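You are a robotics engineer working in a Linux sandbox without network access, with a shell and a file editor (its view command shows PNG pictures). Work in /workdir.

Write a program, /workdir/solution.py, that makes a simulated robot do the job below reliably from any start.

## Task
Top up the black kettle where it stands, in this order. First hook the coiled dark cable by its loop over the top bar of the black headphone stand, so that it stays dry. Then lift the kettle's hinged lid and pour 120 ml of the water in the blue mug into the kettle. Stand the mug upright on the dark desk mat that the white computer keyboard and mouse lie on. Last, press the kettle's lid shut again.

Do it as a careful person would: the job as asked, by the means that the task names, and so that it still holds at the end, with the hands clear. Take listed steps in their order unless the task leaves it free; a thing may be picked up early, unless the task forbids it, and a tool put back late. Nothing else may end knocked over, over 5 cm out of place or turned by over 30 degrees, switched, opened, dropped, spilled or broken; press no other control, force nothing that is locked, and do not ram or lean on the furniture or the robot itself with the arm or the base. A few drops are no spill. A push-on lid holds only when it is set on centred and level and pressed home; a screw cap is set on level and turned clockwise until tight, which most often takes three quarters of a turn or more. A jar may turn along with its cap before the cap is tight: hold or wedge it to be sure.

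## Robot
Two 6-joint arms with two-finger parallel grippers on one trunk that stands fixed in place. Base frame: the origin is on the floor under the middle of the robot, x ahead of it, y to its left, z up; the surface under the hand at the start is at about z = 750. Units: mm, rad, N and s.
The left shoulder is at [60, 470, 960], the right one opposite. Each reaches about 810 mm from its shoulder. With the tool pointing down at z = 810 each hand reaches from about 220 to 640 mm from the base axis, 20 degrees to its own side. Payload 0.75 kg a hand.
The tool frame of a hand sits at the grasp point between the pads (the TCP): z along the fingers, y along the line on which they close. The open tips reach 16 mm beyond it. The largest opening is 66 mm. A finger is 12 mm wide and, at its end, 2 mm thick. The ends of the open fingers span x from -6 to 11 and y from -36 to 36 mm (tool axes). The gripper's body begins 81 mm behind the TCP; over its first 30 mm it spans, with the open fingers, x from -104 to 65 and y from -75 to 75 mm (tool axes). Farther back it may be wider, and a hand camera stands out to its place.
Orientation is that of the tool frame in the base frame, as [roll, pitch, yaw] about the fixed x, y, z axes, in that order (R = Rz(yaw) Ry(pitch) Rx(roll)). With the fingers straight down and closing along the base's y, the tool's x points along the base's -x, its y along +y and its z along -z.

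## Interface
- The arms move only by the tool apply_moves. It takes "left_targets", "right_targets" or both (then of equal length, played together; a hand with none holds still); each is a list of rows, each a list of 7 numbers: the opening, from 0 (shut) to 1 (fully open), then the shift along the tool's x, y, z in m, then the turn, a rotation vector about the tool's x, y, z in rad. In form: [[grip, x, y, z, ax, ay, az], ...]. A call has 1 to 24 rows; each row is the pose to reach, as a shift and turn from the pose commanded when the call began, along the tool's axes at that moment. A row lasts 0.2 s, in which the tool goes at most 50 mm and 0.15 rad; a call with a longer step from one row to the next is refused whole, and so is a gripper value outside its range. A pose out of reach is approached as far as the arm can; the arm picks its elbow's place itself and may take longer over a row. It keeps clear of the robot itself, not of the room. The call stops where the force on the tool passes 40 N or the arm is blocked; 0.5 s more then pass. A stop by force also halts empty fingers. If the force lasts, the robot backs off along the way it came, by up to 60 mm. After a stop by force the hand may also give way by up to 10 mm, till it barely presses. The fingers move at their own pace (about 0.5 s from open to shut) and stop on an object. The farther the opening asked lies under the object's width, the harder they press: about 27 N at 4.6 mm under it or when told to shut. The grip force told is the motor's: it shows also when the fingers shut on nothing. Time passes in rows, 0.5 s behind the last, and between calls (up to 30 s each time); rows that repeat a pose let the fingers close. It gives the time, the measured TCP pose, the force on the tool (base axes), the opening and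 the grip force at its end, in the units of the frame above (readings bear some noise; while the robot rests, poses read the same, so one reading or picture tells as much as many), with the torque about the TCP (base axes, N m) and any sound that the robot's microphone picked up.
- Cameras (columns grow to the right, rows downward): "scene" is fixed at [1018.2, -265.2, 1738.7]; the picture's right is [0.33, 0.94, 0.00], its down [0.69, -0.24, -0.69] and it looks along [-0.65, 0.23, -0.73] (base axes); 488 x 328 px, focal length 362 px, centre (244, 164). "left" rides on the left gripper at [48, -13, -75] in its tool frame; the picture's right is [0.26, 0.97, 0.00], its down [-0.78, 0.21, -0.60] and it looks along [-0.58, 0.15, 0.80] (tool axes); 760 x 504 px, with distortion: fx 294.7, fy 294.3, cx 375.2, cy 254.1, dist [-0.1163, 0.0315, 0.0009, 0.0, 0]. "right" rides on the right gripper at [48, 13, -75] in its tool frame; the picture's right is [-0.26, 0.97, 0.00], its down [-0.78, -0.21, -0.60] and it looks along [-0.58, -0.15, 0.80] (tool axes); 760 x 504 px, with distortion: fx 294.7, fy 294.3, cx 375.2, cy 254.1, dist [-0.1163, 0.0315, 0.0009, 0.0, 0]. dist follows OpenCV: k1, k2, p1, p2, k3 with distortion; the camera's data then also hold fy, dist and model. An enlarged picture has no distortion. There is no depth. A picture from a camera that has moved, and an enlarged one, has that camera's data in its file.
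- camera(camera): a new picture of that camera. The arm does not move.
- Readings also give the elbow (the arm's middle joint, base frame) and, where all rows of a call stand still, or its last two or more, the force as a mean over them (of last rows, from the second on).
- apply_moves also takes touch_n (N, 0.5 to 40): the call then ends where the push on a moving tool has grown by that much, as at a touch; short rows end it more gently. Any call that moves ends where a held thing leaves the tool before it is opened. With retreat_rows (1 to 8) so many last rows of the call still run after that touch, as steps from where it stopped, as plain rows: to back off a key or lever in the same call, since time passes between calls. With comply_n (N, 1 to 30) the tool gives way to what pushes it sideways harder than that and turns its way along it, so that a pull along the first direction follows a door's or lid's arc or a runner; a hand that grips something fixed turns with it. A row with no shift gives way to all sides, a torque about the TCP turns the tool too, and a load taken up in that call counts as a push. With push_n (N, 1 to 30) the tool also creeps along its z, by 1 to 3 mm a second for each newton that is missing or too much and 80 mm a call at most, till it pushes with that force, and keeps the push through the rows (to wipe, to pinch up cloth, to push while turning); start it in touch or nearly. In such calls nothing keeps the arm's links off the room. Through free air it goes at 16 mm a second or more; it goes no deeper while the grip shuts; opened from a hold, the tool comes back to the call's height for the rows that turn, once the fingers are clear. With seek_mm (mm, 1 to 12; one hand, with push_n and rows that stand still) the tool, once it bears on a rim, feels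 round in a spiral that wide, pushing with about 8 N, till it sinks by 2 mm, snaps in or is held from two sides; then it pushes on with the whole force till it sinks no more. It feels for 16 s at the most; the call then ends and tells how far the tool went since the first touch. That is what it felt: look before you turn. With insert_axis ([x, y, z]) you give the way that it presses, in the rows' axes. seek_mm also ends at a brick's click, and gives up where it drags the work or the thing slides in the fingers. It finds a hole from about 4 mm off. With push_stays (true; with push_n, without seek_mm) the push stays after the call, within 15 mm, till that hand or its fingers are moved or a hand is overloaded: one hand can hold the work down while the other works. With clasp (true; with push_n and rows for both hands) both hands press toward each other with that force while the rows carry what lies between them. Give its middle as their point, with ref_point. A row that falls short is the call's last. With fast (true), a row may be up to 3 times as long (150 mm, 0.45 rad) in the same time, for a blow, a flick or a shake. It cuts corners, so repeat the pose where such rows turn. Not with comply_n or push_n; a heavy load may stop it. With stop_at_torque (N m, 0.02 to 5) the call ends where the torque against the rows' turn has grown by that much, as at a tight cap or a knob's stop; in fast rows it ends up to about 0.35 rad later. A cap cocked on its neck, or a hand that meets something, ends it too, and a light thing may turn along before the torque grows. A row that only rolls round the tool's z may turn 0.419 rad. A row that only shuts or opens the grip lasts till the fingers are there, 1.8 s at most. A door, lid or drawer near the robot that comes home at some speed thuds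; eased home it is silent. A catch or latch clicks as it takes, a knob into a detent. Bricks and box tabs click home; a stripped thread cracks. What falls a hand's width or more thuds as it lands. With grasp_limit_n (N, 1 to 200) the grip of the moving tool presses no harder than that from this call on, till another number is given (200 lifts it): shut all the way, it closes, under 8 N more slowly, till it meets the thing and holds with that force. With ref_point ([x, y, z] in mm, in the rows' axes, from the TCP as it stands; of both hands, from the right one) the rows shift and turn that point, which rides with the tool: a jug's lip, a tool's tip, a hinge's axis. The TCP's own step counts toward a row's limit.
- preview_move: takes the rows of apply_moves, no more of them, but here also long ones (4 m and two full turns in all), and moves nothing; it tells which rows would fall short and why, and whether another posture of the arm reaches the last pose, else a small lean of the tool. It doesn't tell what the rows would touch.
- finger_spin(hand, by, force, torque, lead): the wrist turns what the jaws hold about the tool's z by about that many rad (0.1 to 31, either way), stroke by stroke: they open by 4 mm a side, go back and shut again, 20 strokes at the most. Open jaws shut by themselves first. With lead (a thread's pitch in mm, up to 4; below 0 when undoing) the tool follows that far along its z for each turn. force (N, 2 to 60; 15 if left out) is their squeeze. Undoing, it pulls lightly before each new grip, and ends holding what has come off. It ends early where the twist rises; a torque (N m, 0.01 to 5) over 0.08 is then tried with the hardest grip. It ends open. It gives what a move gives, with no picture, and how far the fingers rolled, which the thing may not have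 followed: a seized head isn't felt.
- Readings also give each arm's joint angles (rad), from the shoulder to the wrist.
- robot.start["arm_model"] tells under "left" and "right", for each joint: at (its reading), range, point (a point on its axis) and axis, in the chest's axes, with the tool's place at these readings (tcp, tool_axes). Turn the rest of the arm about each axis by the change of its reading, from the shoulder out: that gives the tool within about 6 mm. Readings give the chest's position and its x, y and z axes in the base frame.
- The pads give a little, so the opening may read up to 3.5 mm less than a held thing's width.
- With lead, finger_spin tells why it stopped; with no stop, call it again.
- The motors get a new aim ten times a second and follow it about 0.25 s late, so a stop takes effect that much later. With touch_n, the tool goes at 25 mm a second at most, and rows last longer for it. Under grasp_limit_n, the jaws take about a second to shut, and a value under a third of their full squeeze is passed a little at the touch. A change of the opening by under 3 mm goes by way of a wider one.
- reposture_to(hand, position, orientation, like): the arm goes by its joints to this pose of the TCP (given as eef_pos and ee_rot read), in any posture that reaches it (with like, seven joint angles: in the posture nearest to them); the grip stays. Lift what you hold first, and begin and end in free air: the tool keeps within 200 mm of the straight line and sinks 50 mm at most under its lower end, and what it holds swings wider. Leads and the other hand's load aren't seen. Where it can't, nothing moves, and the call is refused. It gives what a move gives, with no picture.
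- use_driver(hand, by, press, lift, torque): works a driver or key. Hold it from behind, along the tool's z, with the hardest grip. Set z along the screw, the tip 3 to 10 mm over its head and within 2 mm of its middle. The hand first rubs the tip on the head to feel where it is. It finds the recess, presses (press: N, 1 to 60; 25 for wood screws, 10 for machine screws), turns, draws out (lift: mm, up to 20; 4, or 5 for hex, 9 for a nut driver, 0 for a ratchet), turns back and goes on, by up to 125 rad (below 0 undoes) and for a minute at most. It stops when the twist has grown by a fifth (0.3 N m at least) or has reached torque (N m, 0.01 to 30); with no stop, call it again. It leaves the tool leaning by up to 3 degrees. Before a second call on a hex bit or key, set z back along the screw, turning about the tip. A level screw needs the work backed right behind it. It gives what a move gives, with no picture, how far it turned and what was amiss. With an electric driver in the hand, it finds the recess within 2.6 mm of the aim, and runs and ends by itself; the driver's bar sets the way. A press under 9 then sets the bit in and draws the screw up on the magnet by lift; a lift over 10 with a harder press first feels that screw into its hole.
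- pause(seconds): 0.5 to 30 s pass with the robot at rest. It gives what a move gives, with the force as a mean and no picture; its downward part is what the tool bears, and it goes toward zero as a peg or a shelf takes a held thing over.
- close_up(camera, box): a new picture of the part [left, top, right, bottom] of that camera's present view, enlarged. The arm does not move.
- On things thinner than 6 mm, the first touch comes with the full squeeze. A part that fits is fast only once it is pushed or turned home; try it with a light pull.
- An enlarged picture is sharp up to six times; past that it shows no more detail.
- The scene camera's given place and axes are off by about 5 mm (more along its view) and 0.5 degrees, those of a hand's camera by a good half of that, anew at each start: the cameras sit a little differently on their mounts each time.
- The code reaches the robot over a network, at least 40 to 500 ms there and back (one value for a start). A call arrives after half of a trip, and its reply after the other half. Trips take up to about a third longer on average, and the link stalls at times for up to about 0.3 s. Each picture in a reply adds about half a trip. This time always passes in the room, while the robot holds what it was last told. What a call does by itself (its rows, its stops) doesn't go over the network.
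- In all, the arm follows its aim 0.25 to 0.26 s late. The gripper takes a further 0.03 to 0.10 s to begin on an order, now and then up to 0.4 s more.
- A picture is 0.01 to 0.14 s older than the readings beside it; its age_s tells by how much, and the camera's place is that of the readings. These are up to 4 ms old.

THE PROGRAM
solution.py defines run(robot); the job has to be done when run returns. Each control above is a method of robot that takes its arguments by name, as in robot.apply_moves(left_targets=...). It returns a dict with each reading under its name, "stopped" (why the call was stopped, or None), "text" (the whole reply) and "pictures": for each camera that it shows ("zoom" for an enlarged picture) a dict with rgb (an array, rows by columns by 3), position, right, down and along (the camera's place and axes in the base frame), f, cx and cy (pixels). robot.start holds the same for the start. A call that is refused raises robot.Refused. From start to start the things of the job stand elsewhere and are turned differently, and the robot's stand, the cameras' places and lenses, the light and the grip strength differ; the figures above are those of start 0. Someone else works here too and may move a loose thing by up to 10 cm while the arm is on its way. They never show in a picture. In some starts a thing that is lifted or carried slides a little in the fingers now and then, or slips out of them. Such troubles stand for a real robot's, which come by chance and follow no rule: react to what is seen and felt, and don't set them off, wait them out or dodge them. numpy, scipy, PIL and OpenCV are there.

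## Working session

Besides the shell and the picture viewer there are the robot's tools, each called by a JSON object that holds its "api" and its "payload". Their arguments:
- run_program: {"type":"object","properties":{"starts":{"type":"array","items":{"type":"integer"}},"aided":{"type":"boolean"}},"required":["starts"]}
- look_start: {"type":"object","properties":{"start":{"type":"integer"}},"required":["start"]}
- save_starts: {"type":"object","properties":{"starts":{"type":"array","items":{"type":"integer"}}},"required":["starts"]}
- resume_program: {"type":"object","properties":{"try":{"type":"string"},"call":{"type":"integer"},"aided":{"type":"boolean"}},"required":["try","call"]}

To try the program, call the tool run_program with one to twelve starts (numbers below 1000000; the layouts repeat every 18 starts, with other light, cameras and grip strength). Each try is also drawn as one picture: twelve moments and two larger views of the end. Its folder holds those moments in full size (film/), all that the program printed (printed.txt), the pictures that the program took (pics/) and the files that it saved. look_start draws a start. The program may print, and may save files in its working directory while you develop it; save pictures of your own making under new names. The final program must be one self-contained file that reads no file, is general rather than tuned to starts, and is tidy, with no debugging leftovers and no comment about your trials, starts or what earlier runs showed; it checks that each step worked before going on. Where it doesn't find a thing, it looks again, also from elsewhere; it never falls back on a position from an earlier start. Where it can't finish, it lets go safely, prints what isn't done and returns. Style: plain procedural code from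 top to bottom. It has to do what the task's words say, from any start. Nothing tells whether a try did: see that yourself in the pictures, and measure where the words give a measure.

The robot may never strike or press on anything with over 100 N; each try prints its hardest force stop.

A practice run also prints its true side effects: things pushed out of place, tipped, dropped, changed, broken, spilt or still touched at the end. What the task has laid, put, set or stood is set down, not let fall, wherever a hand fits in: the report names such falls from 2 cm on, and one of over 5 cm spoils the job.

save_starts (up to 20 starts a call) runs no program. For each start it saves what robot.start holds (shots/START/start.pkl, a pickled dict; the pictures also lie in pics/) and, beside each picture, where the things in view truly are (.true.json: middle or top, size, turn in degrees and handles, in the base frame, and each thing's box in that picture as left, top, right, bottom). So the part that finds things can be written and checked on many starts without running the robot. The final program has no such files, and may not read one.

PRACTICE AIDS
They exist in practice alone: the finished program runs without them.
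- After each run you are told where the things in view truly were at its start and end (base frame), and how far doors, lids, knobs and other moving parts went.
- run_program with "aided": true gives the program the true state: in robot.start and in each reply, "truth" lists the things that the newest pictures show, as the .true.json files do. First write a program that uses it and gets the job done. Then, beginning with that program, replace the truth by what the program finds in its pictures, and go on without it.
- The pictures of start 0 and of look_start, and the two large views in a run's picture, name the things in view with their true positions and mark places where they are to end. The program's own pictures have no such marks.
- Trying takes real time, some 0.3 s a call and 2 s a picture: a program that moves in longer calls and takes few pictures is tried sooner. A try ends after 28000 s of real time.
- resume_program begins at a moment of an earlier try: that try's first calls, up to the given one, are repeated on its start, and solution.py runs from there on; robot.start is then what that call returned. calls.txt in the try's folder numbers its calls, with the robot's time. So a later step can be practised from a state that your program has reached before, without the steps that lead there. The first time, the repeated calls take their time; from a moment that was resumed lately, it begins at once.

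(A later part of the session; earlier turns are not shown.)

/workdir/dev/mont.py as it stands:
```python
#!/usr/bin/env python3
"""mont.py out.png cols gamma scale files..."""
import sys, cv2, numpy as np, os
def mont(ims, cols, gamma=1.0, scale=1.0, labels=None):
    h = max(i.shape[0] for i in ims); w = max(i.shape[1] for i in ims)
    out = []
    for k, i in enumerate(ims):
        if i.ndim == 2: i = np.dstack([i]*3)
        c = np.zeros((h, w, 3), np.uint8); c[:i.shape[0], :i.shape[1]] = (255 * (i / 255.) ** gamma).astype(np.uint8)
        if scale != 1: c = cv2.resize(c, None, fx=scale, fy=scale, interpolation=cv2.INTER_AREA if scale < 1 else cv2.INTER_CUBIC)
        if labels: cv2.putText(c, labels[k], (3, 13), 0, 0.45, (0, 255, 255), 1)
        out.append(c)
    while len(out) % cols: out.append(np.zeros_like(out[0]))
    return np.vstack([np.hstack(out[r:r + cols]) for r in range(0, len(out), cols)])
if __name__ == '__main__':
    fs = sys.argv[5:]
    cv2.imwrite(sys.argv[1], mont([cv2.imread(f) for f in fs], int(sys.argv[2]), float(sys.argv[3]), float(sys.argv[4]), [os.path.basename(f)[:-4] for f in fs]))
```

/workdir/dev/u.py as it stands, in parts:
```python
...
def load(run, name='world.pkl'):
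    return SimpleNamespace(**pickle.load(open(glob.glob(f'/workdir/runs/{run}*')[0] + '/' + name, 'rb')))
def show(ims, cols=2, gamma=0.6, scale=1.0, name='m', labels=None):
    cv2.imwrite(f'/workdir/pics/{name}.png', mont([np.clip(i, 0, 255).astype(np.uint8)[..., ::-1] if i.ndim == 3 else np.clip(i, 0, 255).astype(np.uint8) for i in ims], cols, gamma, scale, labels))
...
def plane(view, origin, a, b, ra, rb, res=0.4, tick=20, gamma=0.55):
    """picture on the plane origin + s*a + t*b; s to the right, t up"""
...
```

```bash
cd /workdir; cat dev/p3_things.py; cat dev/rec.py dev/e1.py dev/u.py
```

```text
# ---------------------------------------------------------------- shapes of the things
# Each has its origin on the desk under its axis. Its x points to the kettle's or the mug's handle, to the
# tip of the stand's bar or to the cable's plugs.

def spaced(corners, step):
    """Points along a polyline and its directions there."""
    corners = np.array(corners, float)
    length = np.r_[0, np.cumsum(np.linalg.norm(np.diff(corners, axis=0), axis=1))]
    marks = (np.arange(int(length[-1] / step) + 1) + 0.5) * length[-1] / (int(length[-1] / step) + 1)
    ahead, behind = (np.column_stack([np.interp(marks + d, length, c) for c in corners.T]) for d in (0.3, -0.3))
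    return (ahead + behind) / 2, unit(ahead - behind)


def arc(radius, z, first=0, last=360):
    return radius * heading(np.linspace(first, last, 61) * DEG) + z * Z


def make_shape(edges=(), rods=(), cones=(), circles=(), step=6.0):
    """edges: polylines; rods: (polyline, radius); cones: (x, lower z, its radius, upper z, its radius)."""
    lines = [spaced(edge, step) for edge in edges]
    tubes = [np.column_stack([*spaced(line, step)]) for line, _ in rods]
    tubes = [np.column_stack([t, np.tile([radius, 0], (len(t), 1))]) for t, (_, radius) in zip(tubes, rods)]
    for x, z0, r0, z1, r1 in cones:
        if z1 - z0 > 25:
            at, way = spaced([(x, 0, z0), (x, 0, z1)], step)
            tubes.append(np.column_stack([at, way, np.interp(at[:, 2], (z0, z1), (r0, r1)), np.full(len(at), (r1 - r0) / (z1 - z0))]))
    return SimpleNamespace(
        points=np.vstack([p for p, _ in lines]), ways=np.vstack([d for _, d in lines]), cones=cones, circles=circles,
        tubes=np.vstack(tubes + [np.zeros((0, 8))]),
        rods=[(np.array(a, float), np.array(b, float), r) for line, r in rods for a, b in zip(line, line[1:])])


MUG_RADIUS, MUG_HEIGHT, MUG_BORE, MUG_FLOOR = 39.0, 95.0, 35.0, 6.0
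MUG = make_shape(
    edges=[arc(MUG_RADIUS - 1.2, MUG_HEIGHT - 0.4), arc(MUG_RADIUS - 1, 1)], cones=[(0, 0, MUG_RADIUS, MUG_HEIGHT - 1, MUG_RADIUS)],
    rods=[([(41, 0, 77), (51, 0, 81), (62, 0, 77), (70, 0, 65), (72, 0, 52), (67, 0, 37), (56, 0, 25), (41, 0, 19)], 6)],
    circles=[(MUG_RADIUS - 1.2, MUG_HEIGHT)], step=4.0)

RIM, RIM_RADIUS, HINGE, KNOB, LID_OPEN = 196.0, 59.0, np.array([62.0, 0, 199]), np.array([-13.0, 0, 221]), 82 * DEG
SPOUT = [(-30, 51, RIM), (-46, 35, RIM), (-60, 19, RIM), (-72, 8, RIM), (-77, 0, RIM)]
KETTLE = make_shape(
    edges=[arc(RIM_RADIUS, RIM, -120, 120), SPOUT, SPOUT * np.array([1, -1, 1]), arc(77, 4)],
    cones=[(0, 0, 78, RIM - 2, RIM_RADIUS), (-45, 170, 20, RIM - 2, 30)],
    rods=[([(66, 0, 174), (100, 0, 173), (117, 0, 166), (126, 0, 150), (129, 0, 70), (122, 0, 52), (105, 0, 43), (78, 0, 42)], 11.5),
          ([(40, -69, 22), (55, -95, 22)], 8)],
    circles=[(RIM_RADIUS, RIM), (77, 4)])
LID = make_shape(
    edges=[arc(57.5, 200, -133, 133), [(-39, -41, 200), (-39, 41, 200)], arc(11, KNOB[2]) + KNOB[0] * X],
    cones=[(9, 198, 48, 204, 46), (KNOB[0], 205, 5, 225, 11)], step=4.0)

BAR, BAR_RADIUS, POST, BEND, TIP = 262.0, 8.0, -36.0, 52.0, np.array([66.0, 0, 272])
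STAND = make_shape(
    edges=[arc(65, 8)], cones=[(0, 0, 65, 8, 65)], circles=[(65, 8)],
    rods=[([(POST, 0, 12), (POST, 0, BAR - 8)], 6.5), ([(POST + 4, 0, BAR), (BEND, 0, BAR), TIP], BAR_RADIUS)], step=5.0)

COIL, COIL_HALF, COIL_Z = 29.5, 5.0, 6.0
CABLE = make_shape(
    edges=[[(53, y, 6), (85, y, 5)] for y in (17.5, 6.5, -8.5, -15.5)] + [[(86, 7, 5), (86, 17, 5)], [(86, -9, 5), (86, -15, 5)]],
    rods=[([tuple(p) for p in arc(COIL, COIL_Z)[::3]], COIL_HALF), ([(36, 15, 4), (42, 12, 4), (52, 12, 4)], 1.3),
          ([(35, -15, 4), (42, -12, 4), (52, -12, 4)], 1.3)],
    circles=[(COIL - COIL_HALF, COIL_Z), (COIL + COIL_HALF, COIL_Z)], step=3.0)
SHAPES = {"kettle": KETTLE, "mug": MUG, "stand": STAND, "cable": CABLE, "lid": LID}


def lid_pose(kettle, angle):
    return kettle @ shift(HINGE) @ turn(Y, angle) @ shift(-HINGE)


def distance_to(shape, points):
    """Signed distance of points, in a shape's own axes, from its solids."""
    nearest = np.full(points.shape[:-1], 1e4)
    for x, z0, r0, z1, r1 in shape.cones:
        z = points[..., 2]
        side = np.hypot(points[..., 0] - x, points[..., 1]) - np.interp(z, (z0, z1), (r0, r1))
        end = np.maximum(z0 - z, z - z1)
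        nearest = np.minimum(nearest, np.where((side > 0) & (end > 0), np.hypot(side, end), np.maximum(side, end)))
    for a, b, radius in shape.rods:
        along = np.clip((points - a) @ (b - a) / ((b - a) @ (b - a)), 0, 1)
        nearest = np.minimum(nearest, np.linalg.norm(points - a - along[..., None] * (b - a), axis=-1) - radius)
    return nearest


def behind_cones(shape, points, eye):
    """Whether a shape's thick parts hide points from an eye, all in its own axes."""
    steps = np.array([3, 6, 10, 15, 22, 30, 45, 60, 80, 100, 125, 150, 180, 220, 260, 300, 350.0])
    steps = np.minimum(steps, np.linalg.norm(eye - points, axis=1)[:, None])
    along = points[:, None] + steps[..., None] * unit(eye - points)[:, None]
    return (distance_to(SimpleNamespace(cones=shape.cones, rods=()), along) < -1.0).any(1)


def behind_fingers(view, points):
    if view.camera == "scene":
        return np.zeros(len(points), bool)
    local, eye = placed(inverse(view.tool), points), placed(inverse(view.tool), view.pose[None, :3, 3])[0]
    hidden = np.zeros(len(points), bool)
    for side in (-1, 1):
        half = view.width / 2
        faces = np.array([[0, -side, -0.075, 1.2 + half], [0, side, 0.39, -8.2 - half], [0, side, 0, -27 - half], [0, 0, 1, -17],
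                          [-1, 0, 0.33, -10.3], [1, 0, 0.47, -15.5], [1, 0, 0, -37], [0, 0, -1, -72]])
        start, slope = faces[:, :3] @ eye + faces[:, 3] - 2.0, (local - eye) @ faces[:, :3].T
        cross = -start / np.where(np.abs(slope) < 1e-9, 1e-9, slope)
        hidden |= np.where(slope < 0, cross, 0).max(1) < np.where(slope >= 0, cross, 1).min(1).clip(max=1)
    return hidden


def outline(shape, eye):
    """Points and directions of the edges that a shape shows to an eye, in its own axes."""
    at, way, radius, slope = shape.tubes[:, :3], shape.tubes[:, 3:6], shape.tubes[:, 6], shape.tubes[:, 7]
    height = ((eye - at) * way).sum(1)
    toward = eye - at - height[:, None] * way
    cosine = (radius + slope * height) / np.maximum(np.linalg.norm(toward, axis=1), 1e-6)
    keep = (np.abs(cosine) < 0.95) & (np.abs(height) < 8 * np.linalg.norm(toward, axis=1))
    points, ways = [shape.points], [shape.ways]
    for side in (-1, 1):
        sine = side * np.sqrt(1 - np.minimum(cosine ** 2, 1))
        out = cosine[:, None] * unit(toward) + sine[:, None] * np.cross(way, unit(toward))
        points.append((at + radius[:, None] * out)[keep])
        ways.append((way + slope[:, None] * out)[keep])
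    points, ways = np.vstack(points), np.vstack(ways)
    shown = ~behind_cones(shape, points, eye)
    return points[shown], ways[shown]


def visible_outline(view, shape, pose, blockers=()):
    """The outline's points in view: in the shape's axes, as pixels, and the edge's normal there."""
    eye = view.pose[None, :3, 3]
    points, ways = outline(shape, placed(inverse(pose), eye)[0])
    base = placed(pose, points)
    pixels, seen = project(view, base)
    seen &= ~behind_fingers(view, base)
    for other, at in blockers:
        seen &= ~behind_cones(other, placed(inverse(at), base), placed(inverse(at), eye)[0])
    along = unit(project(view, placed(pose, points + 0.5 * ways))[0] - pixels)
    return points[seen], pixels[seen], along[seen][:, ::-1] * [-1, 1]


# ---------------------------------------------------------------- finding the things

def tensor(rgb, sigma):
    """Strength and doubled direction of the colour edges of a picture."""
    shade = blur(np.log(rgb.astype(np.float32) + 8), sigma)
    gx, gy = (cv2.Sobel(shade, cv2.CV_32F, *order, scale=1 / 8) for order in ((1, 0), (0, 1)))
    return np.dstack([(gx * gx + gy * gy).mean(-1), (gx * gx - gy * gy).mean(-1), (2 * gx * gy).mean(-1)])


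def edges_of(view):
    if "edges" not in view.cache:
        view.cache["edges"] = tensor(view.rgb, 0.9)
    return view.cache["edges"]


def lined_up(edges, normals):
    """From -1 to 1: how well clear edges have these normals."""
    nx, ny = normals[..., 0], normals[..., 1]
    return (edges[..., 1] * (nx * nx - ny * ny) + edges[..., 2] * 2 * nx * ny) / (edges[..., 0] + 0.014 ** 2)


def support(views, parts, blockers=(), slack=1.0):
    """Share of the outlines of (shape, pose) parts that the views show as edges, give or take `slack` mm."""
    total, count = 0.0, 0
    for view, (shape, pose) in product(views, parts):
        points, pixels, normals = visible_outline(view, shape, pose, blockers)
        if len(points):
            size = slack * view.f / np.linalg.norm(placed(pose, points) - view.pose[:3, 3], axis=1)
            across = pixels[:, None] + (size[:, None] * np.linspace(-1, 1, 5))[..., None] * normals[:, None]
            total += (np.maximum(lined_up(sample(edges_of(view), across), normals[:, None]), 0) ** 3).max(1).sum()
            count += len(points)
    return total / (count + 30)


def edge_matches(view, shape, pose, reach, blockers):
    """Outline points with the likeliest edge within `reach` mm: points, edge pixels, normals, mm for a pixel."""
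    points, pixels, normals = visible_outline(view, shape, pose, blockers)
    if not len(points):
        return points, pixels, normals, np.zeros(0)
    size = np.linalg.norm(placed(pose, points) - view.pose[:3, 3], axis=1) / view.f
    steps = np.linspace(-1, 1, 2 * int(np.clip(reach / np.median(size), 4, 40)) + 1)
    offsets = np.maximum(reach / size, 2.5)[:, None] * steps
    edges = sample(edges_of(view), pixels[:, None] + offsets[..., None] * normals[:, None])
    strength = np.sqrt(edges[..., 0])
    worth = np.maximum(lined_up(edges, normals[:, None]), 0) ** 3 * strength ** 0.4 * np.exp(-steps ** 2)
    worth[:, 1:-1] *= (strength[:, 1:-1] >= strength[:, :-2]) & (strength[:, 1:-1] >= strength[:, 2:])
    rows, best = np.arange(len(points)), worth[:, 1:-1].argmax(1) + 1
    fine = peak_offset(strength[rows, best - 1], strength[rows, best], strength[rows, best + 1]).clip(-1, 1)
    found = pixels + (offsets[rows, best] + fine * (offsets[:, 1] - offsets[:, 0]))[:, None] * normals
    keep = worth[rows, best] > 0.015
    return points[keep], found[keep], normals[keep], size[keep]


def fit_outline(views, parts_at, spread, reaches, blockers=(), start=None):
    """The unknowns x for which the (shape, pose) parts of parts_at(x) lie on the views' edges."""
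    x = np.zeros(len(spread)) if start is None else start
    for reach in reaches:
        found = [(view, k, *edge_matches(view, shape, pose, reach, blockers))
                 for view, (k, (shape, pose)) in product(views, enumerate(parts_at(x)))]

        def errors(x):
            parts = parts_at(x)
            return np.concatenate([((project(view, placed(parts[k][1], points))[0] - pixels) * normals).sum(1) * size / 2
                                   for view, k, points, pixels, normals, size in found])
        x = least_squares(errors, x, spread, reach / 8, 3)
    return x


def parts_of(w, name, pose):
    parts = [(SHAPES[name], pose)]
    return parts + [(LID, lid_pose(pose, w.lid))] if name == "kettle" else parts


def blockers_for(w, name):
    return [(SHAPES[other], pose) for other, pose in w.things.items() if other != name and other in ("kettle", "mug")]


def fit_standing(w, name, views, pose, reaches):
    """Fits the place and turn of a thing that stands on the desk."""
    def moved(x):
        return shift(x[0], x[1], 0) @ pose @ turn(Z, x[2])
    x = fit_outline(views, lambda x: parts_of(w, name, moved(x)), [20, 20, 0.4], reaches, blockers_for(w, name))
    return moved(x)


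def circle_votes(views, circles, grid):
    """For each point of a desk grid, how clearly the views show level circles around it."""
    votes = 0
    for radius, z in circles:
        span = np.arange(-int(radius / CELL) - 4, int(radius / CELL) + 5) * CELL
        dy, dx = np.meshgrid(span, span, indexing="ij")
        band = np.exp(-0.5 * ((np.hypot(dx, dy) - radius) / 2.0) ** 2) / (dx ** 2 + dy ** 2 + 1)
        field, cover = 0, 0
        for view in views:
            pixels, seen = project(view, grid + z * Z)
            if seen.any():
                edges = tensor(sample(view.rgb, pixels), 0.7)
                seen = ndimage.minimum_filter(seen, 5)
                field = field + edges[..., 1:] * (seen / (edges[..., 0] + 0.02 ** 2))[..., None]
                cover = cover + seen
        if np.any(cover):
            total = (band * (dx ** 2 + dy ** 2)).sum()
            votes = votes + (cv2.filter2D(field[..., 0], -1, band * (dx ** 2 - dy ** 2) / total)
                             + cv2.filter2D(field[..., 1], -1, band * 2 * dx * dy / total)) / np.sqrt(blur(cover, radius / CELL / 2) + 1)
    return votes + np.zeros(grid.shape[:2])


def blueness(views, pose):
    """Share of the mug's side that shows blue, in the view where it is greatest."""
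    best = 0.0
    for view in views:
        facing = np.arctan2(*(view.pose[:3, 3] - pose[:3, 3])[1::-1])
        side = pose[:3, 3] + np.vstack([MUG_RADIUS * heading(facing + np.linspace(-0.7, 0.7, 5)) + z * Z for z in (30, 50, 70)])
        pixels, seen = project(view, side)
        colour = sample(view.rgb, pixels).astype(float)
        best = max(best, np.mean(seen & (colour[:, 2] > 1.3 * colour[:, 0] + 3)))
    return best


def search(w, name, views, near=None, within=140):
    """The likeliest pose of a standing thing in the views and its support; near: only around this point."""
    grid = PLAN[60:320, 100:-100]
    if near is not None:
        i, j = ((near - PLAN[0, 0])[:2] / CELL).astype(int)
        cells = int((within + 90) / CELL)
        grid = PLAN[max(i - cells, 0):i + cells, max(j - cells, 0):j + cells]
    votes = circle_votes(views, SHAPES[name].circles, grid)
    peaks = (votes == ndimage.maximum_filter(votes, 9)) & (votes > 0)
    if near is not None:
        peaks &= np.linalg.norm((grid - near)[..., :2], axis=-1) < within
    spots = grid[peaks][np.argsort(-votes[peaks])]
    if name == "mug":
        spots = [spot for spot in spots[:12] if blueness(views, shift(spot)) > 0.3]
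    blockers, best = blockers_for(w, name), (None, 0.0)
    for spot in spots[:3]:
        seeing = [view for view in views if project(view, spot + np.outer([0, 100, 200], Z))[1].any()]
        seeing = sorted(seeing, key=lambda view: np.linalg.norm(view.pose[:3, 3] - spot) / view.f)[:8]
        turns = shift(spot) @ turn(Z, np.arange(0, 360, 8) * DEG)
        worth = np.array([support(seeing, parts_of(w, name, pose), blockers, 4) for pose in turns])
        tops = np.flatnonzero(worth == ndimage.maximum_filter(worth, 5, mode="wrap"))
        for k in tops[np.argsort(-worth[tops])][:2]:
            pose = fit_standing(w, name, seeing, turns[k], (7, 4, 2.5))
            best = max(best, (pose, support(seeing, parts_of(w, name, pose), blockers, 1.5)), key=lambda b: b[1])
        if best[1] > 0.6:
            break
    return best




# ======================= development only
import pickle, time, sys, traceback
np.set_printoptions(suppress=True, linewidth=200, precision=2)
class Recorder:
    def __init__(self, robot):
        self.robot, self.start, self.Refused, self.log = robot, robot.start, robot.Refused, []
        self.truth = {}
        self.keep('start', {}, robot.start)
    def keep(self, name, kw, r):
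        self.last = r
        for t in r.get('truth', []): self.truth[t['name'] + (' top' if 'top' in t else '')] = t
        self.log.append((name, kw, {k: v for k, v in r.items() if k not in ('pictures', 'scene', 'left', 'right', 'zoom')},
                         {c: {k: v for k, v in p.items() if k != 'rgb'} for c, p in r.get('pictures', {}).items()}))
    def __getattr__(self, name):
        def call(**kw):
            r = getattr(self.robot, name)(**kw)
            self.keep(name, kw, r)
            if r.get('stopped'): print('  STOP call', len(self.log) - 1, r['stopped'])
            for line in r['text'].split('\n'):
                if 'sound' in line or 'hear' in line: print('  SOUND call', len(self.log) - 1, line)
            return r
        return call
    def save(self):
        pickle.dump(self.log, open('log.pkl', 'wb'))
def dump_world(w, name):
    d = {k: v for k, v in vars(w).items() if k != 'robot'}
    for v in w.views: v.cache = {}
    pickle.dump(d, open(name, 'wb'))
def run(robot):
    robot = Recorder(robot)
    try:
        w = make_world(robot)
        t = time.time()
        survey(w)
        print('survey', time.time() - t, len(w.matches), [len(m[1]) for m in w.matches], calibrate(w))
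        for arm in w.arms.values(): print(arm.hand, arm.offsets / DEG, arm.mount[:3, 3], arm.upper, arm.crank, arm.fore, arm.reach, w.on_tool[arm.hand][:3, 3])
        tr = robot.truth
        shots = {}
        def look(arm, name, target, spots, radius):
            for spot in spots:
                rolls = np.arange(-180, 180, 20) * DEG
                q, room = joints_for(arm, aimed(np.array(spot, float), target, rolls))
                if room.max() < 0: print('no', name, spot); continue
                q = q[np.argmin(np.where(room > 0, np.abs(q[:, 5]), 99))]
                high = tool_now(arm); high[2, 3] = max(high[2, 3], 1110)
                top = tool_at(arm, q); top[2, 3] = max(top[2, 3], 1110)
                qt, rt = joints_for(arm, top)
                qh, rh = joints_for(arm, high)
                if min(rt, rh) < -0.2: print('no top', name, spot); continue
                follow(w, arm, np.vstack([joint_line(joints_now(arm), qh), joint_line(qh, qt), joint_line(qt, q)]), 45)
                e0 = gap(tool_now(arm), tool_at(arm, q)); n = len(robot.log)
                settle(w, arm, q)
                print(name, np.round(e0, 3), np.round(gap(tool_now(arm), tool_at(arm, q)), 3), len(robot.log) - n, arm.bias / DEG)
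                a = take(w, arm.hand); b = zoom_on(w, arm.hand, np.array(target, float), radius)
                shots.setdefault(name, []).extend([a, b])
        L, R = w.arms['left'], w.arms['right']
        m = np.array(tr['mug']['centre']); k = np.array(tr['kettle lid']['centre']); c = np.array(tr['coiled cable']['centre']); s = np.array(tr['headphone stand top']['top'])
        look(L, 'mug', m, [m + [0, 0, 130], m + [-50, 50, 130], m + [60, 60, 130], m + [0, 130, 110], m + [-100, 100, 150]], 80)
        look(L, 'kettle', k - [0, 0, 30], [k + [0, 20, 130], k + [-90, 100, 110], k + [50, 130, 100], k + [-30, 200, 60]], 130)
        follow(w, L, joint_line(joints_now(L), rest_joints(L)), 45)
        look(R, 'kettle', k - [0, 0, 30], [k + [-100, -90, 130], k + [30, -120, 130]], 130)
        look(R, 'cable', c, [c + [0, 0, 340], c + [-30, -30, 320]], 80)
        look(R, 'stand', s, [s + [0, 0, 110], s + [-100, -60, 90], s + [0, -120, 80], s + [20, 120, 90]], 90)
        # the right gripper, seen by the left camera
        q = joints_for(R, aimed(np.array([330., -200, 1130]), [330, -200, 0], 0))[0]
        follow(w, R, joint_line(joints_now(R), q), 45)
        ql = joints_for(L, aimed(np.array([300., 130, 1230]), [330, -200, 1080], np.arange(-180, 180, 20) * DEG))
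        ql = ql[0][np.argmin(np.where(ql[1] > 0, np.abs(ql[0][:, 5]), 99))]
        follow(w, L, joint_line(joints_now(L), ql), 45)
        for roll, op in ((0, 66), (90, 66), (90, 30), (90, 0), (180, 0), (-90, 66)):
            q = joints_for(R, aimed(np.array([330., -200, 1130]), [330, -200, 0], roll * DEG))[0]
            R.opening = op
            follow(w, R, joint_line(joints_now(R), q), 45); grip(w, R, op)
            for cam, cen, rad in (('left', 80, 150), ('left', 20, 70), ('scene', 100, 170)):
                v = zoom_on(w, cam, tool_now(R)[:3, 3] + [0, 0, cen], rad)
                if v is not None: v.other = tool_now(R); v.other_q = joints_now(R); v.other_width = R.width
                shots.setdefault('gripper', []).append(v)
            shots.setdefault('own', []).append(take(w, 'right'))
        w.shots = shots; w.truth = tr
        dump_world(w, 'world.pkl')
    finally:
        robot.save()
import pickle, sys, os, glob, time, json
from sol import *
from mont import mont
np.set_printoptions(suppress=True, linewidth=200, precision=2)
def load(run, name='world.pkl'):
    return SimpleNamespace(**pickle.load(open(glob.glob(f'/workdir/runs/{run}*')[0] + '/' + name, 'rb')))
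def show(ims, cols=2, gamma=0.6, scale=1.0, name='m', labels=None):
    cv2.imwrite(f'/workdir/pics/{name}.png', mont([np.clip(i, 0, 255).astype(np.uint8)[..., ::-1] if i.ndim == 3 else np.clip(i, 0, 255).astype(np.uint8) for i in ims], cols, gamma, scale, labels))
def dots(view, pts, colour=(0, 255, 0), im=None, r=0):
    im = view.rgb.copy() if im is None else im
    px, seen = project(view, np.reshape(pts, (-1, 3)))
    for u, v in px[seen]:
        if r: cv2.circle(im, (int(round(u)), int(round(v))), r, colour, -1)
        else: im[int(round(v)), int(round(u))] = colour
    return im
def plane(view, origin, a, b, ra, rb, res=0.4, tick=20, gamma=0.55):
    """picture on the plane origin + s*a + t*b; s to the right, t up"""
    s = np.arange(ra[0], ra[1], res); t = np.arange(rb[1], rb[0], -res)
    P = origin + s[None, :, None] * a + t[:, None, None] * b
    px, seen = project(view, P)
    im = (255 * (sample(view.rgb, px) / 255.) ** gamma * seen[..., None]).astype(np.uint8)
    ov = im.copy()
    for v in range(int(np.ceil(ra[0] / tick)) * tick, int(ra[1]), tick):
        x = int(round((v - ra[0]) / res)); cv2.line(ov, (x, 0), (x, len(t)), (0, 255, 255), 1); cv2.putText(im, str(v), (x + 1, len(t) - 3), 0, 0.35, (255, 255, 0), 1)
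    for v in range(int(np.ceil(rb[0] / tick)) * tick, int(rb[1]), tick):
        y = int(round((rb[1] - v) / res)); cv2.line(ov, (0, y), (len(s), y), (0, 255, 255), 1); cv2.putText(im, str(v), (1, y - 2), 0, 0.35, (255, 255, 0), 1)
    return cv2.addWeighted(im, 0.8, ov, 0.2, 0)
def true_poses(tr):
    out = {}
    def at(p, yaw): return shift(p[0], p[1], DESK) @ turn(Z, yaw * DEG)
    if 'kettle' in tr:
        out['kettle'] = at(tr['kettle']['centre'], tr['kettle']['yaw']) @ shift(-31.5, 0, 0)
    if 'mug' in tr:
        out['mug'] = at(tr['mug']['centre'], tr['mug']['yaw'])
    if 'coiled cable' in tr:
        out['cable'] = at(tr['coiled cable']['centre'], tr['coiled cable']['yaw'])
    if 'headphone stand top' in tr:
        out['stand'] = at(tr['headphone stand top']['top'], tr['headphone stand top']['yaw'] - 90)
    return out
def draw(view, parts, blockers=(), gamma=0.6, colour=(0, 255, 0)):
    im = (255 * (view.rgb / 255.) ** gamma).astype(np.uint8)
    for shape, pose in parts:
        for u, v in visible_outline(view, shape, pose, blockers)[1]: cv2.circle(im, (int(round(u)), int(round(v))), 1, colour, -1)
    return im
def xyyaw(p): return np.array([p[0, 3], p[1, 3], np.arctan2(p[1, 0], p[0, 0]) / DEG])
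OFF = {'kettle': 0, 'mug': -19, 'stand': -10.5, 'cable': -22}
def truth_of(tr): return {k: p @ shift(OFF[k], 0, 0) for k, p in true_poses(tr).items()}
```

View /workdir/start0/pics/000_scene.png

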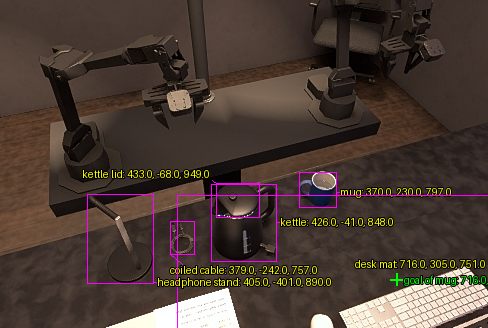

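```bash
cd /workdir; cat runs/004_start0/printed.txt | head -60; ls runs/004_start0 runs/004_start0/pics | head -80; cat shots/0/pics/000_scene.true.json | head -c 5000; cat dev/t7.py; cat dev/t3.py
```

```text
survey 74.5618965625763 12 [307, 121, 207, 264, 249, 318, 151, 276, 101, 111, 161, 137] 0.8225488368939011
left [ 0.04  0.06  0.59 -1.62 -0.44  0.22] [-0.3  -4.59  2.06] 305.8098919263404 0.195731713052677 300.0066332599998 199.7060339599182 [ 47.92 -13.31 -74.89]
right [ 0.96 -0.63  0.99 -0.74 -3.19  2.86] [ 0.83 -0.95  3.59] 305.88747931224646 0.19611787045424597 299.9366099695068 199.71154197992664 [ 47.96  13.13 -75.58]
mug [2.62 0.01] [0.81 0.  ] 1 [ 0.09 -0.1   0.03 -0.03  0.01 -0.07]
mug [2.82 0.01] [0.93 0.01] 1 [-0.25  0.22 -0.08  0.47  0.01 -0.66]
mug [2.49 0.01] [0.98 0.  ] 1 [-0.21 -0.   -0.07 -0.    0.26 -0.14]
mug [1.06 0.01] [1.82 0.01] 4 [-0.02 -0.18 -0.07 -0.09  0.06 -0.2 ]
mug [3.81 0.01] [1.43 0.01] 4 [-0.57  0.23 -0.15  0.93  0.5  -1.11]
no kettle [ 433.  -48. 1079.]
kettle [4.75 0.02] [1.76 0.01] 4 [ 0.09 -0.11 -0.    0.03  0.08 -0.03]
no top kettle [ 483.   62. 1049.]
kettle [1.6  0.01] [2.   0.01] 4 [ 0.05 -0.25  0.15  0.21  0.09 -0.32]
kettle [1.62 0.01] [1.62 0.01] 4 [ 0.06  0.1  -0.06  0.11  0.06  0.08]
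kettle [7.17 0.01] [2.04 0.  ] 4 [ 0.05  0.11 -0.25  0.01  0.19  0.22]
cable [0.63 0.01] [0.64 0.01] 1 [ 0.05  0.15 -0.25  0.01  0.19 -0.4 ]
cable [1.78 0.01] [1.4 0. ] 4 [-0.01 -0.12 -0.04 -0.17  0.13  0.05]
stand [1.08 0.01] [1.23 0.01] 4 [ 0.13  0.11 -0.24 -0.15  0.24 -0.23]
stand [0.89 0.01] [0.89 0.01] 0 [ 0.15 -0.03 -0.26 -0.23  0.22  0.23]
stand [0.94 0.01] [0.94 0.01] 0 [ 0.08 -0.15  0.    0.    0.09 -0.13]
no stand [ 418. -286. 1110.]
runs/004_start0:
calls.txt
film
film.png
log.pkl
pics
printed.txt
solution.py
world.pkl

runs/004_start0/pics:
000_left.json
000_left.png
000_right.json
000_right.png
000_scene.json
000_scene.png
006_scene.json
006_scene.png
007_zoom.json
007_zoom.png
008_zoom.json
008_zoom.png
009_zoom.json
009_zoom.png
010_zoom.json
010_zoom.png
011_zoom.json
011_zoom.png
012_zoom.json
012_zoom.png
014_left.json
014_left.png
017_left.json
017_left.png
021_left.json
021_left.png
024_left.json
024_left.png
028_left.json
028_left.png
031_left.json
031_left.png
035_right.json
035_right.png
038_right.json
038_right.png
042_right.json
042_right.png
045_right.json
045_right.png
049_right.json
049_right.png
052_right.json
052_right.png
057_left.json
057_left.png
058_zoom.json
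058_zoom.png
062_left.json
062_left.png
063_zoom.json
063_zoom.png
068_left.json
068_left.png
069_zoom.json
069_zoom.png
077_left.json
077_left.png
078_zoom.json
078_zoom.png
087_left.json
087_left.png
088_zoom.json
088_zoom.png
095_left.json
095_left.png
096_zoom.json
096_zoom.png
104_left.json
{"time_s": 0.0, "things": [{"name": "coiled cable", "centre": [379.0, -242.0, 757.0], "size": [112.0, 69.0, 14.0], "yaw": -179.0, "tilt": 0, "foot_top_z": [750.0, 764.0], "box": [170, 221, 194, 254]}, {"name": "headphone stand", "top": [398.0, -406.0, 1020.0], "size": [16.0, 70.0], "yaw": -55.0}, {"name": "kettle lid", "centre": [433.0, -68.0, 949.0], "handles": [[437.0, -84.0, 972.0]], "moves": "turns", "axis": [-0.97, -0.25, 0.0], "pivot": [419.0, -12.0, 949.0], "now": -0.0, "shut_open": [0.0, 82.0], "box": [216, 183, 259, 217]}, {"name": "mug", "centre": [370.0, 230.0, 797.0], "size": [116.0, 78.0, 95.0], "yaw": -116.0, "tilt": 0, "foot_top_z": [750.0, 845.0], "handles": [[347.0, 182.0, 805.0]], "box": [299, 172, 336, 207]}, {"name": "kettle", "centre": [426.0, -41.0, 848.0], "size": [219.0, 156.0, 196.0], "yaw": 104.0, "tilt": 0, "foot_top_z": [750.0, 946.0], "handles": [[403.0, 50.0, 863.0]], "box": [211, 184, 276, 261]}, {"name": "desk mat", "centre": [716.0, 305.0, 751.0], "size": [1200.0, 326.0, 3.0], "yaw": -91.0, "tilt": 0, "foot_top_z": [750.0, 753.0], "box": [177, 195, 488, 328]}, {"name": "headphone stand", "centre": [405.0, -401.0, 890.0], "size": [130.0, 133.0, 280.0], "yaw": -55.0, "tilt": 0, "foot_top_z": [750.0, 1030.0], "box": [87, 194, 153, 283]}]}from u import *
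def cal2(w, intr, verbose=True):
    spread = np.r_[[0.008] * 3, 4, 4, 7, np.tile(np.r_[np.array([0.5, 0.6, 0.6, 2.5, 2, 3]) * DEG, [0.005] * 3, 2.5, 2.5, 4], 2), np.tile(np.array([0.02, 0.02, 0.02, 0.02, 0.02]) * intr + 1e-9, 3)]
    scene = w.whole["scene"].given
    sets = [(view, rays / rays[:, 2:], (lambda r: r / r[:, 2:])(placed(inverse(scene), mapped)), surface_height(w, mapped)) for view, rays, mapped in w.matches]
    def lens(r, p):
        r2 = (r[:, :2] ** 2).sum(1, keepdims=True)
        return np.column_stack([r[:, :2] * (1 + p[0] + p[3] * r2) * [1, 1 + p[4]] + p[1:3], np.ones(len(r))])
    def errors(x):
        w.scene_error = twist(x[:6])
        for arm, part in zip(w.arms.values(), x[6:30].reshape(2, 12)):
            arm.offsets, arm.mount = part[:6].copy(), twist(part[6:])
        out = []
        for view, rays, scene_rays, height in sets:
            locate_view(w, view)
            k = 30 + 5 * HANDS.index(view.camera)
            out.append((on_level(view.pose, lens(rays, x[k:k + 5]), height) - on_level(scene @ w.scene_error, lens(scene_rays, x[40:45]), height))[:, :2])
        return np.concatenate(out).ravel() / 5
    x = least_squares(errors, least_squares(errors, np.zeros(45), spread, 100, 2), spread, 0.7, 4)
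    e = errors(x)
    print('intr', intr, 'misfit', (5 * np.median(np.abs(e))).round(3), 'scene', x[:3] / DEG, x[3:6], 'lens %', x[30:].reshape(3, 5).round(4).__mul__(100).tolist())
    for k in (6, 18): print('    ', x[k:k + 6] / DEG, x[k + 6:k + 9] / DEG, x[k + 9:k + 12])
for run in ('004_start0', '004_start15'):
    w = load(run); w.lid = 0.0; T = truth_of(w.truth)
    c = w.truth['desk mat']['centre']
    w.mat = SimpleNamespace(edge=np.array(c) - 163 * heading(-1 * DEG), inward=heading(-1 * DEG))
    for name in ('kettle', 'mug', 'stand', 'cable'):
        for v in w.shots[name][0::2]:
            f = register(w, v)
            if f: w.matches.append((v, *f[1:])); w.views.append(v)
    for intr in ([0, 0, 0, 0, 0], [1, 0, 0, 0, 0], [1, 1, 1, 0, 0], [1, 1, 1, 1, 1]): cal2(w, np.array(intr))
import pickle, sys, time
from vis import *
np.set_printoptions(suppress=True, linewidth=200, precision=2)
def torques(hand, q):
    M, P, A = fk(hand, q, True)
    E, W = P[2], P[4]; S = P[0]
    pts = [((S + E) / 2, 0.8, 1), ((E + W) / 2, 0.7, 2), (W + 70 * M[:3, 2], 0.9, 5)]
    tau = np.zeros(6)
    for p, m, upto in pts:
        for j in range(upto + 1): tau[j] += A[j] @ np.cross((p - P[j]) / 1000, [0, 0, -9.81 * m])
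    return tau
def small(x): return T(Rot.from_rotvec(x[:3]).as_matrix(), x[3:])
for run in ('003_start4', '003_start7'):
    out, Ts = pickle.load(open(f'reg_{run}.pkl', 'rb'))
    out = [o for o in out if len(o[5]) > 100]
    for use_sag, use_base in ((0, 0), (1, 0), (1, 1)):
        def poses(x):
            res = []
            for hand, q, Tr, T0, Tc, rays, B, qc in out:
                k = 0 if hand == 'left' else 1
                p = x[6 + 24 * k:30 + 24 * k]
                mount = np.linalg.inv(Tr) @ T0
                q2 = q + p[:6] + use_sag * p[12:18] * torques(hand, q)
                dM = Tr @ np.linalg.inv(fk(hand, q))
                S = T(np.eye(3), [60, -470 * SIDE[hand], 960])
                res.append(S @ small(use_base * p[18:24]) @ np.linalg.inv(S) @ dM @ fk(hand, q2) @ small(p[6:12]) @ mount)
            return res
        sig = np.r_[[0.006] * 3, [4] * 3, np.tile(np.r_[[0.05] * 6, [0.03] * 3, [3] * 3, [0.03] * 6, [0.02] * 3, [5] * 3], 2)]
        def f(x):
            r = []
            Ts2 = nudge(Ts, x[:6])
            for Tm, o in zip(poses(x), out):
                rays, B = o[5][::8], o[6][::8]
                B2 = hit(Ts2, (B - Ts[:3, 3]) @ Ts[:3, :3], np.where(B[:, 0:1] > (503 if run[-1] == '4' else 553), 753, 750))
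                r.append((hit(Tm, rays, B2[:, 2:3]) - B2)[:, :2].ravel() / 4)
            return np.r_[np.concatenate(r), x / sig]
        x = solve(f, np.zeros(54), sig * 1e-3, 100, 2, 54); x = solve(f, x, sig * 1e-3, 1.0, 3, 54)
        print(run, 'sag', use_sag, 'base', use_base, 'rms', 4 * f(x)[:-54].std())
        print(' scene', np.degrees(x[:3]), x[3:6])
        for k in range(2):
            p = x[6 + 24 * k:30 + 24 * k]
            print('  off', np.degrees(p[:6]), 'mount', np.degrees(p[6:9]), p[9:12], 'sag deg/Nm', np.degrees(p[12:18]), 'base', np.degrees(p[18:21]), p[21:24])
        if use_sag and not use_base:
            Ts2 = nudge(Ts, x[:6])
            for Tm, o in zip(poses(x), out):
                rays, B = o[5], o[6]
                B2 = hit(Ts2, (B - Ts[:3, 3]) @ Ts[:3, :3], np.where(B[:, 0:1] > (503 if run[-1] == '4' else 553), 753, 750))
                g = lambda y: (hit(nudge(Tm, y), rays, B2[:, 2:3]) - B2)[:, :2].ravel()
                y = solve(g, np.zeros(6), [1e-4] * 3 + [.05] * 3, 1.0, 5)
                if run[-1] == '4': print('     ', o[0], len(B), g(y).std().round(2), np.degrees(y[:3]), y[3:], torques(o[0], o[1]), np.degrees(o[1] - o[7]))
```

```bash
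cd /workdir/dev; cat > t8.py <<'E'
from u import *
w = load('004_start0')
print(len(w.views), [v.camera for v in w.views])
vs = [w.views[i] for i in (6, 8, 12, 14)]
ims = [plane(v, np.array([0, 0, 833.]), -Y, X, (-700, 700), (-150, 350), res=2, tick=100) for v in [w.whole['scene']] + vs + [w.views[17]]]
show(ims, 2, 1.0)
m = pickle.load(open('/workdir/shots/0/start.pkl','rb'))['arm_model']['left']
print(np.degrees(m['range']))
E
python3 t8.py
```

```text
18 ['scene', 'scene', 'scene', 'scene', 'scene', 'scene', 'left', 'left', 'left', 'left', 'left', 'left', 'right', 'right', 'right', 'right', 'right', 'right']
[[-175.  175.]
 [-104.   70.]
 [   0.    0.]
 [   2.  178.]
 [-175.  175.]
 [-105.  126.]
 [-175.  175.]]
```

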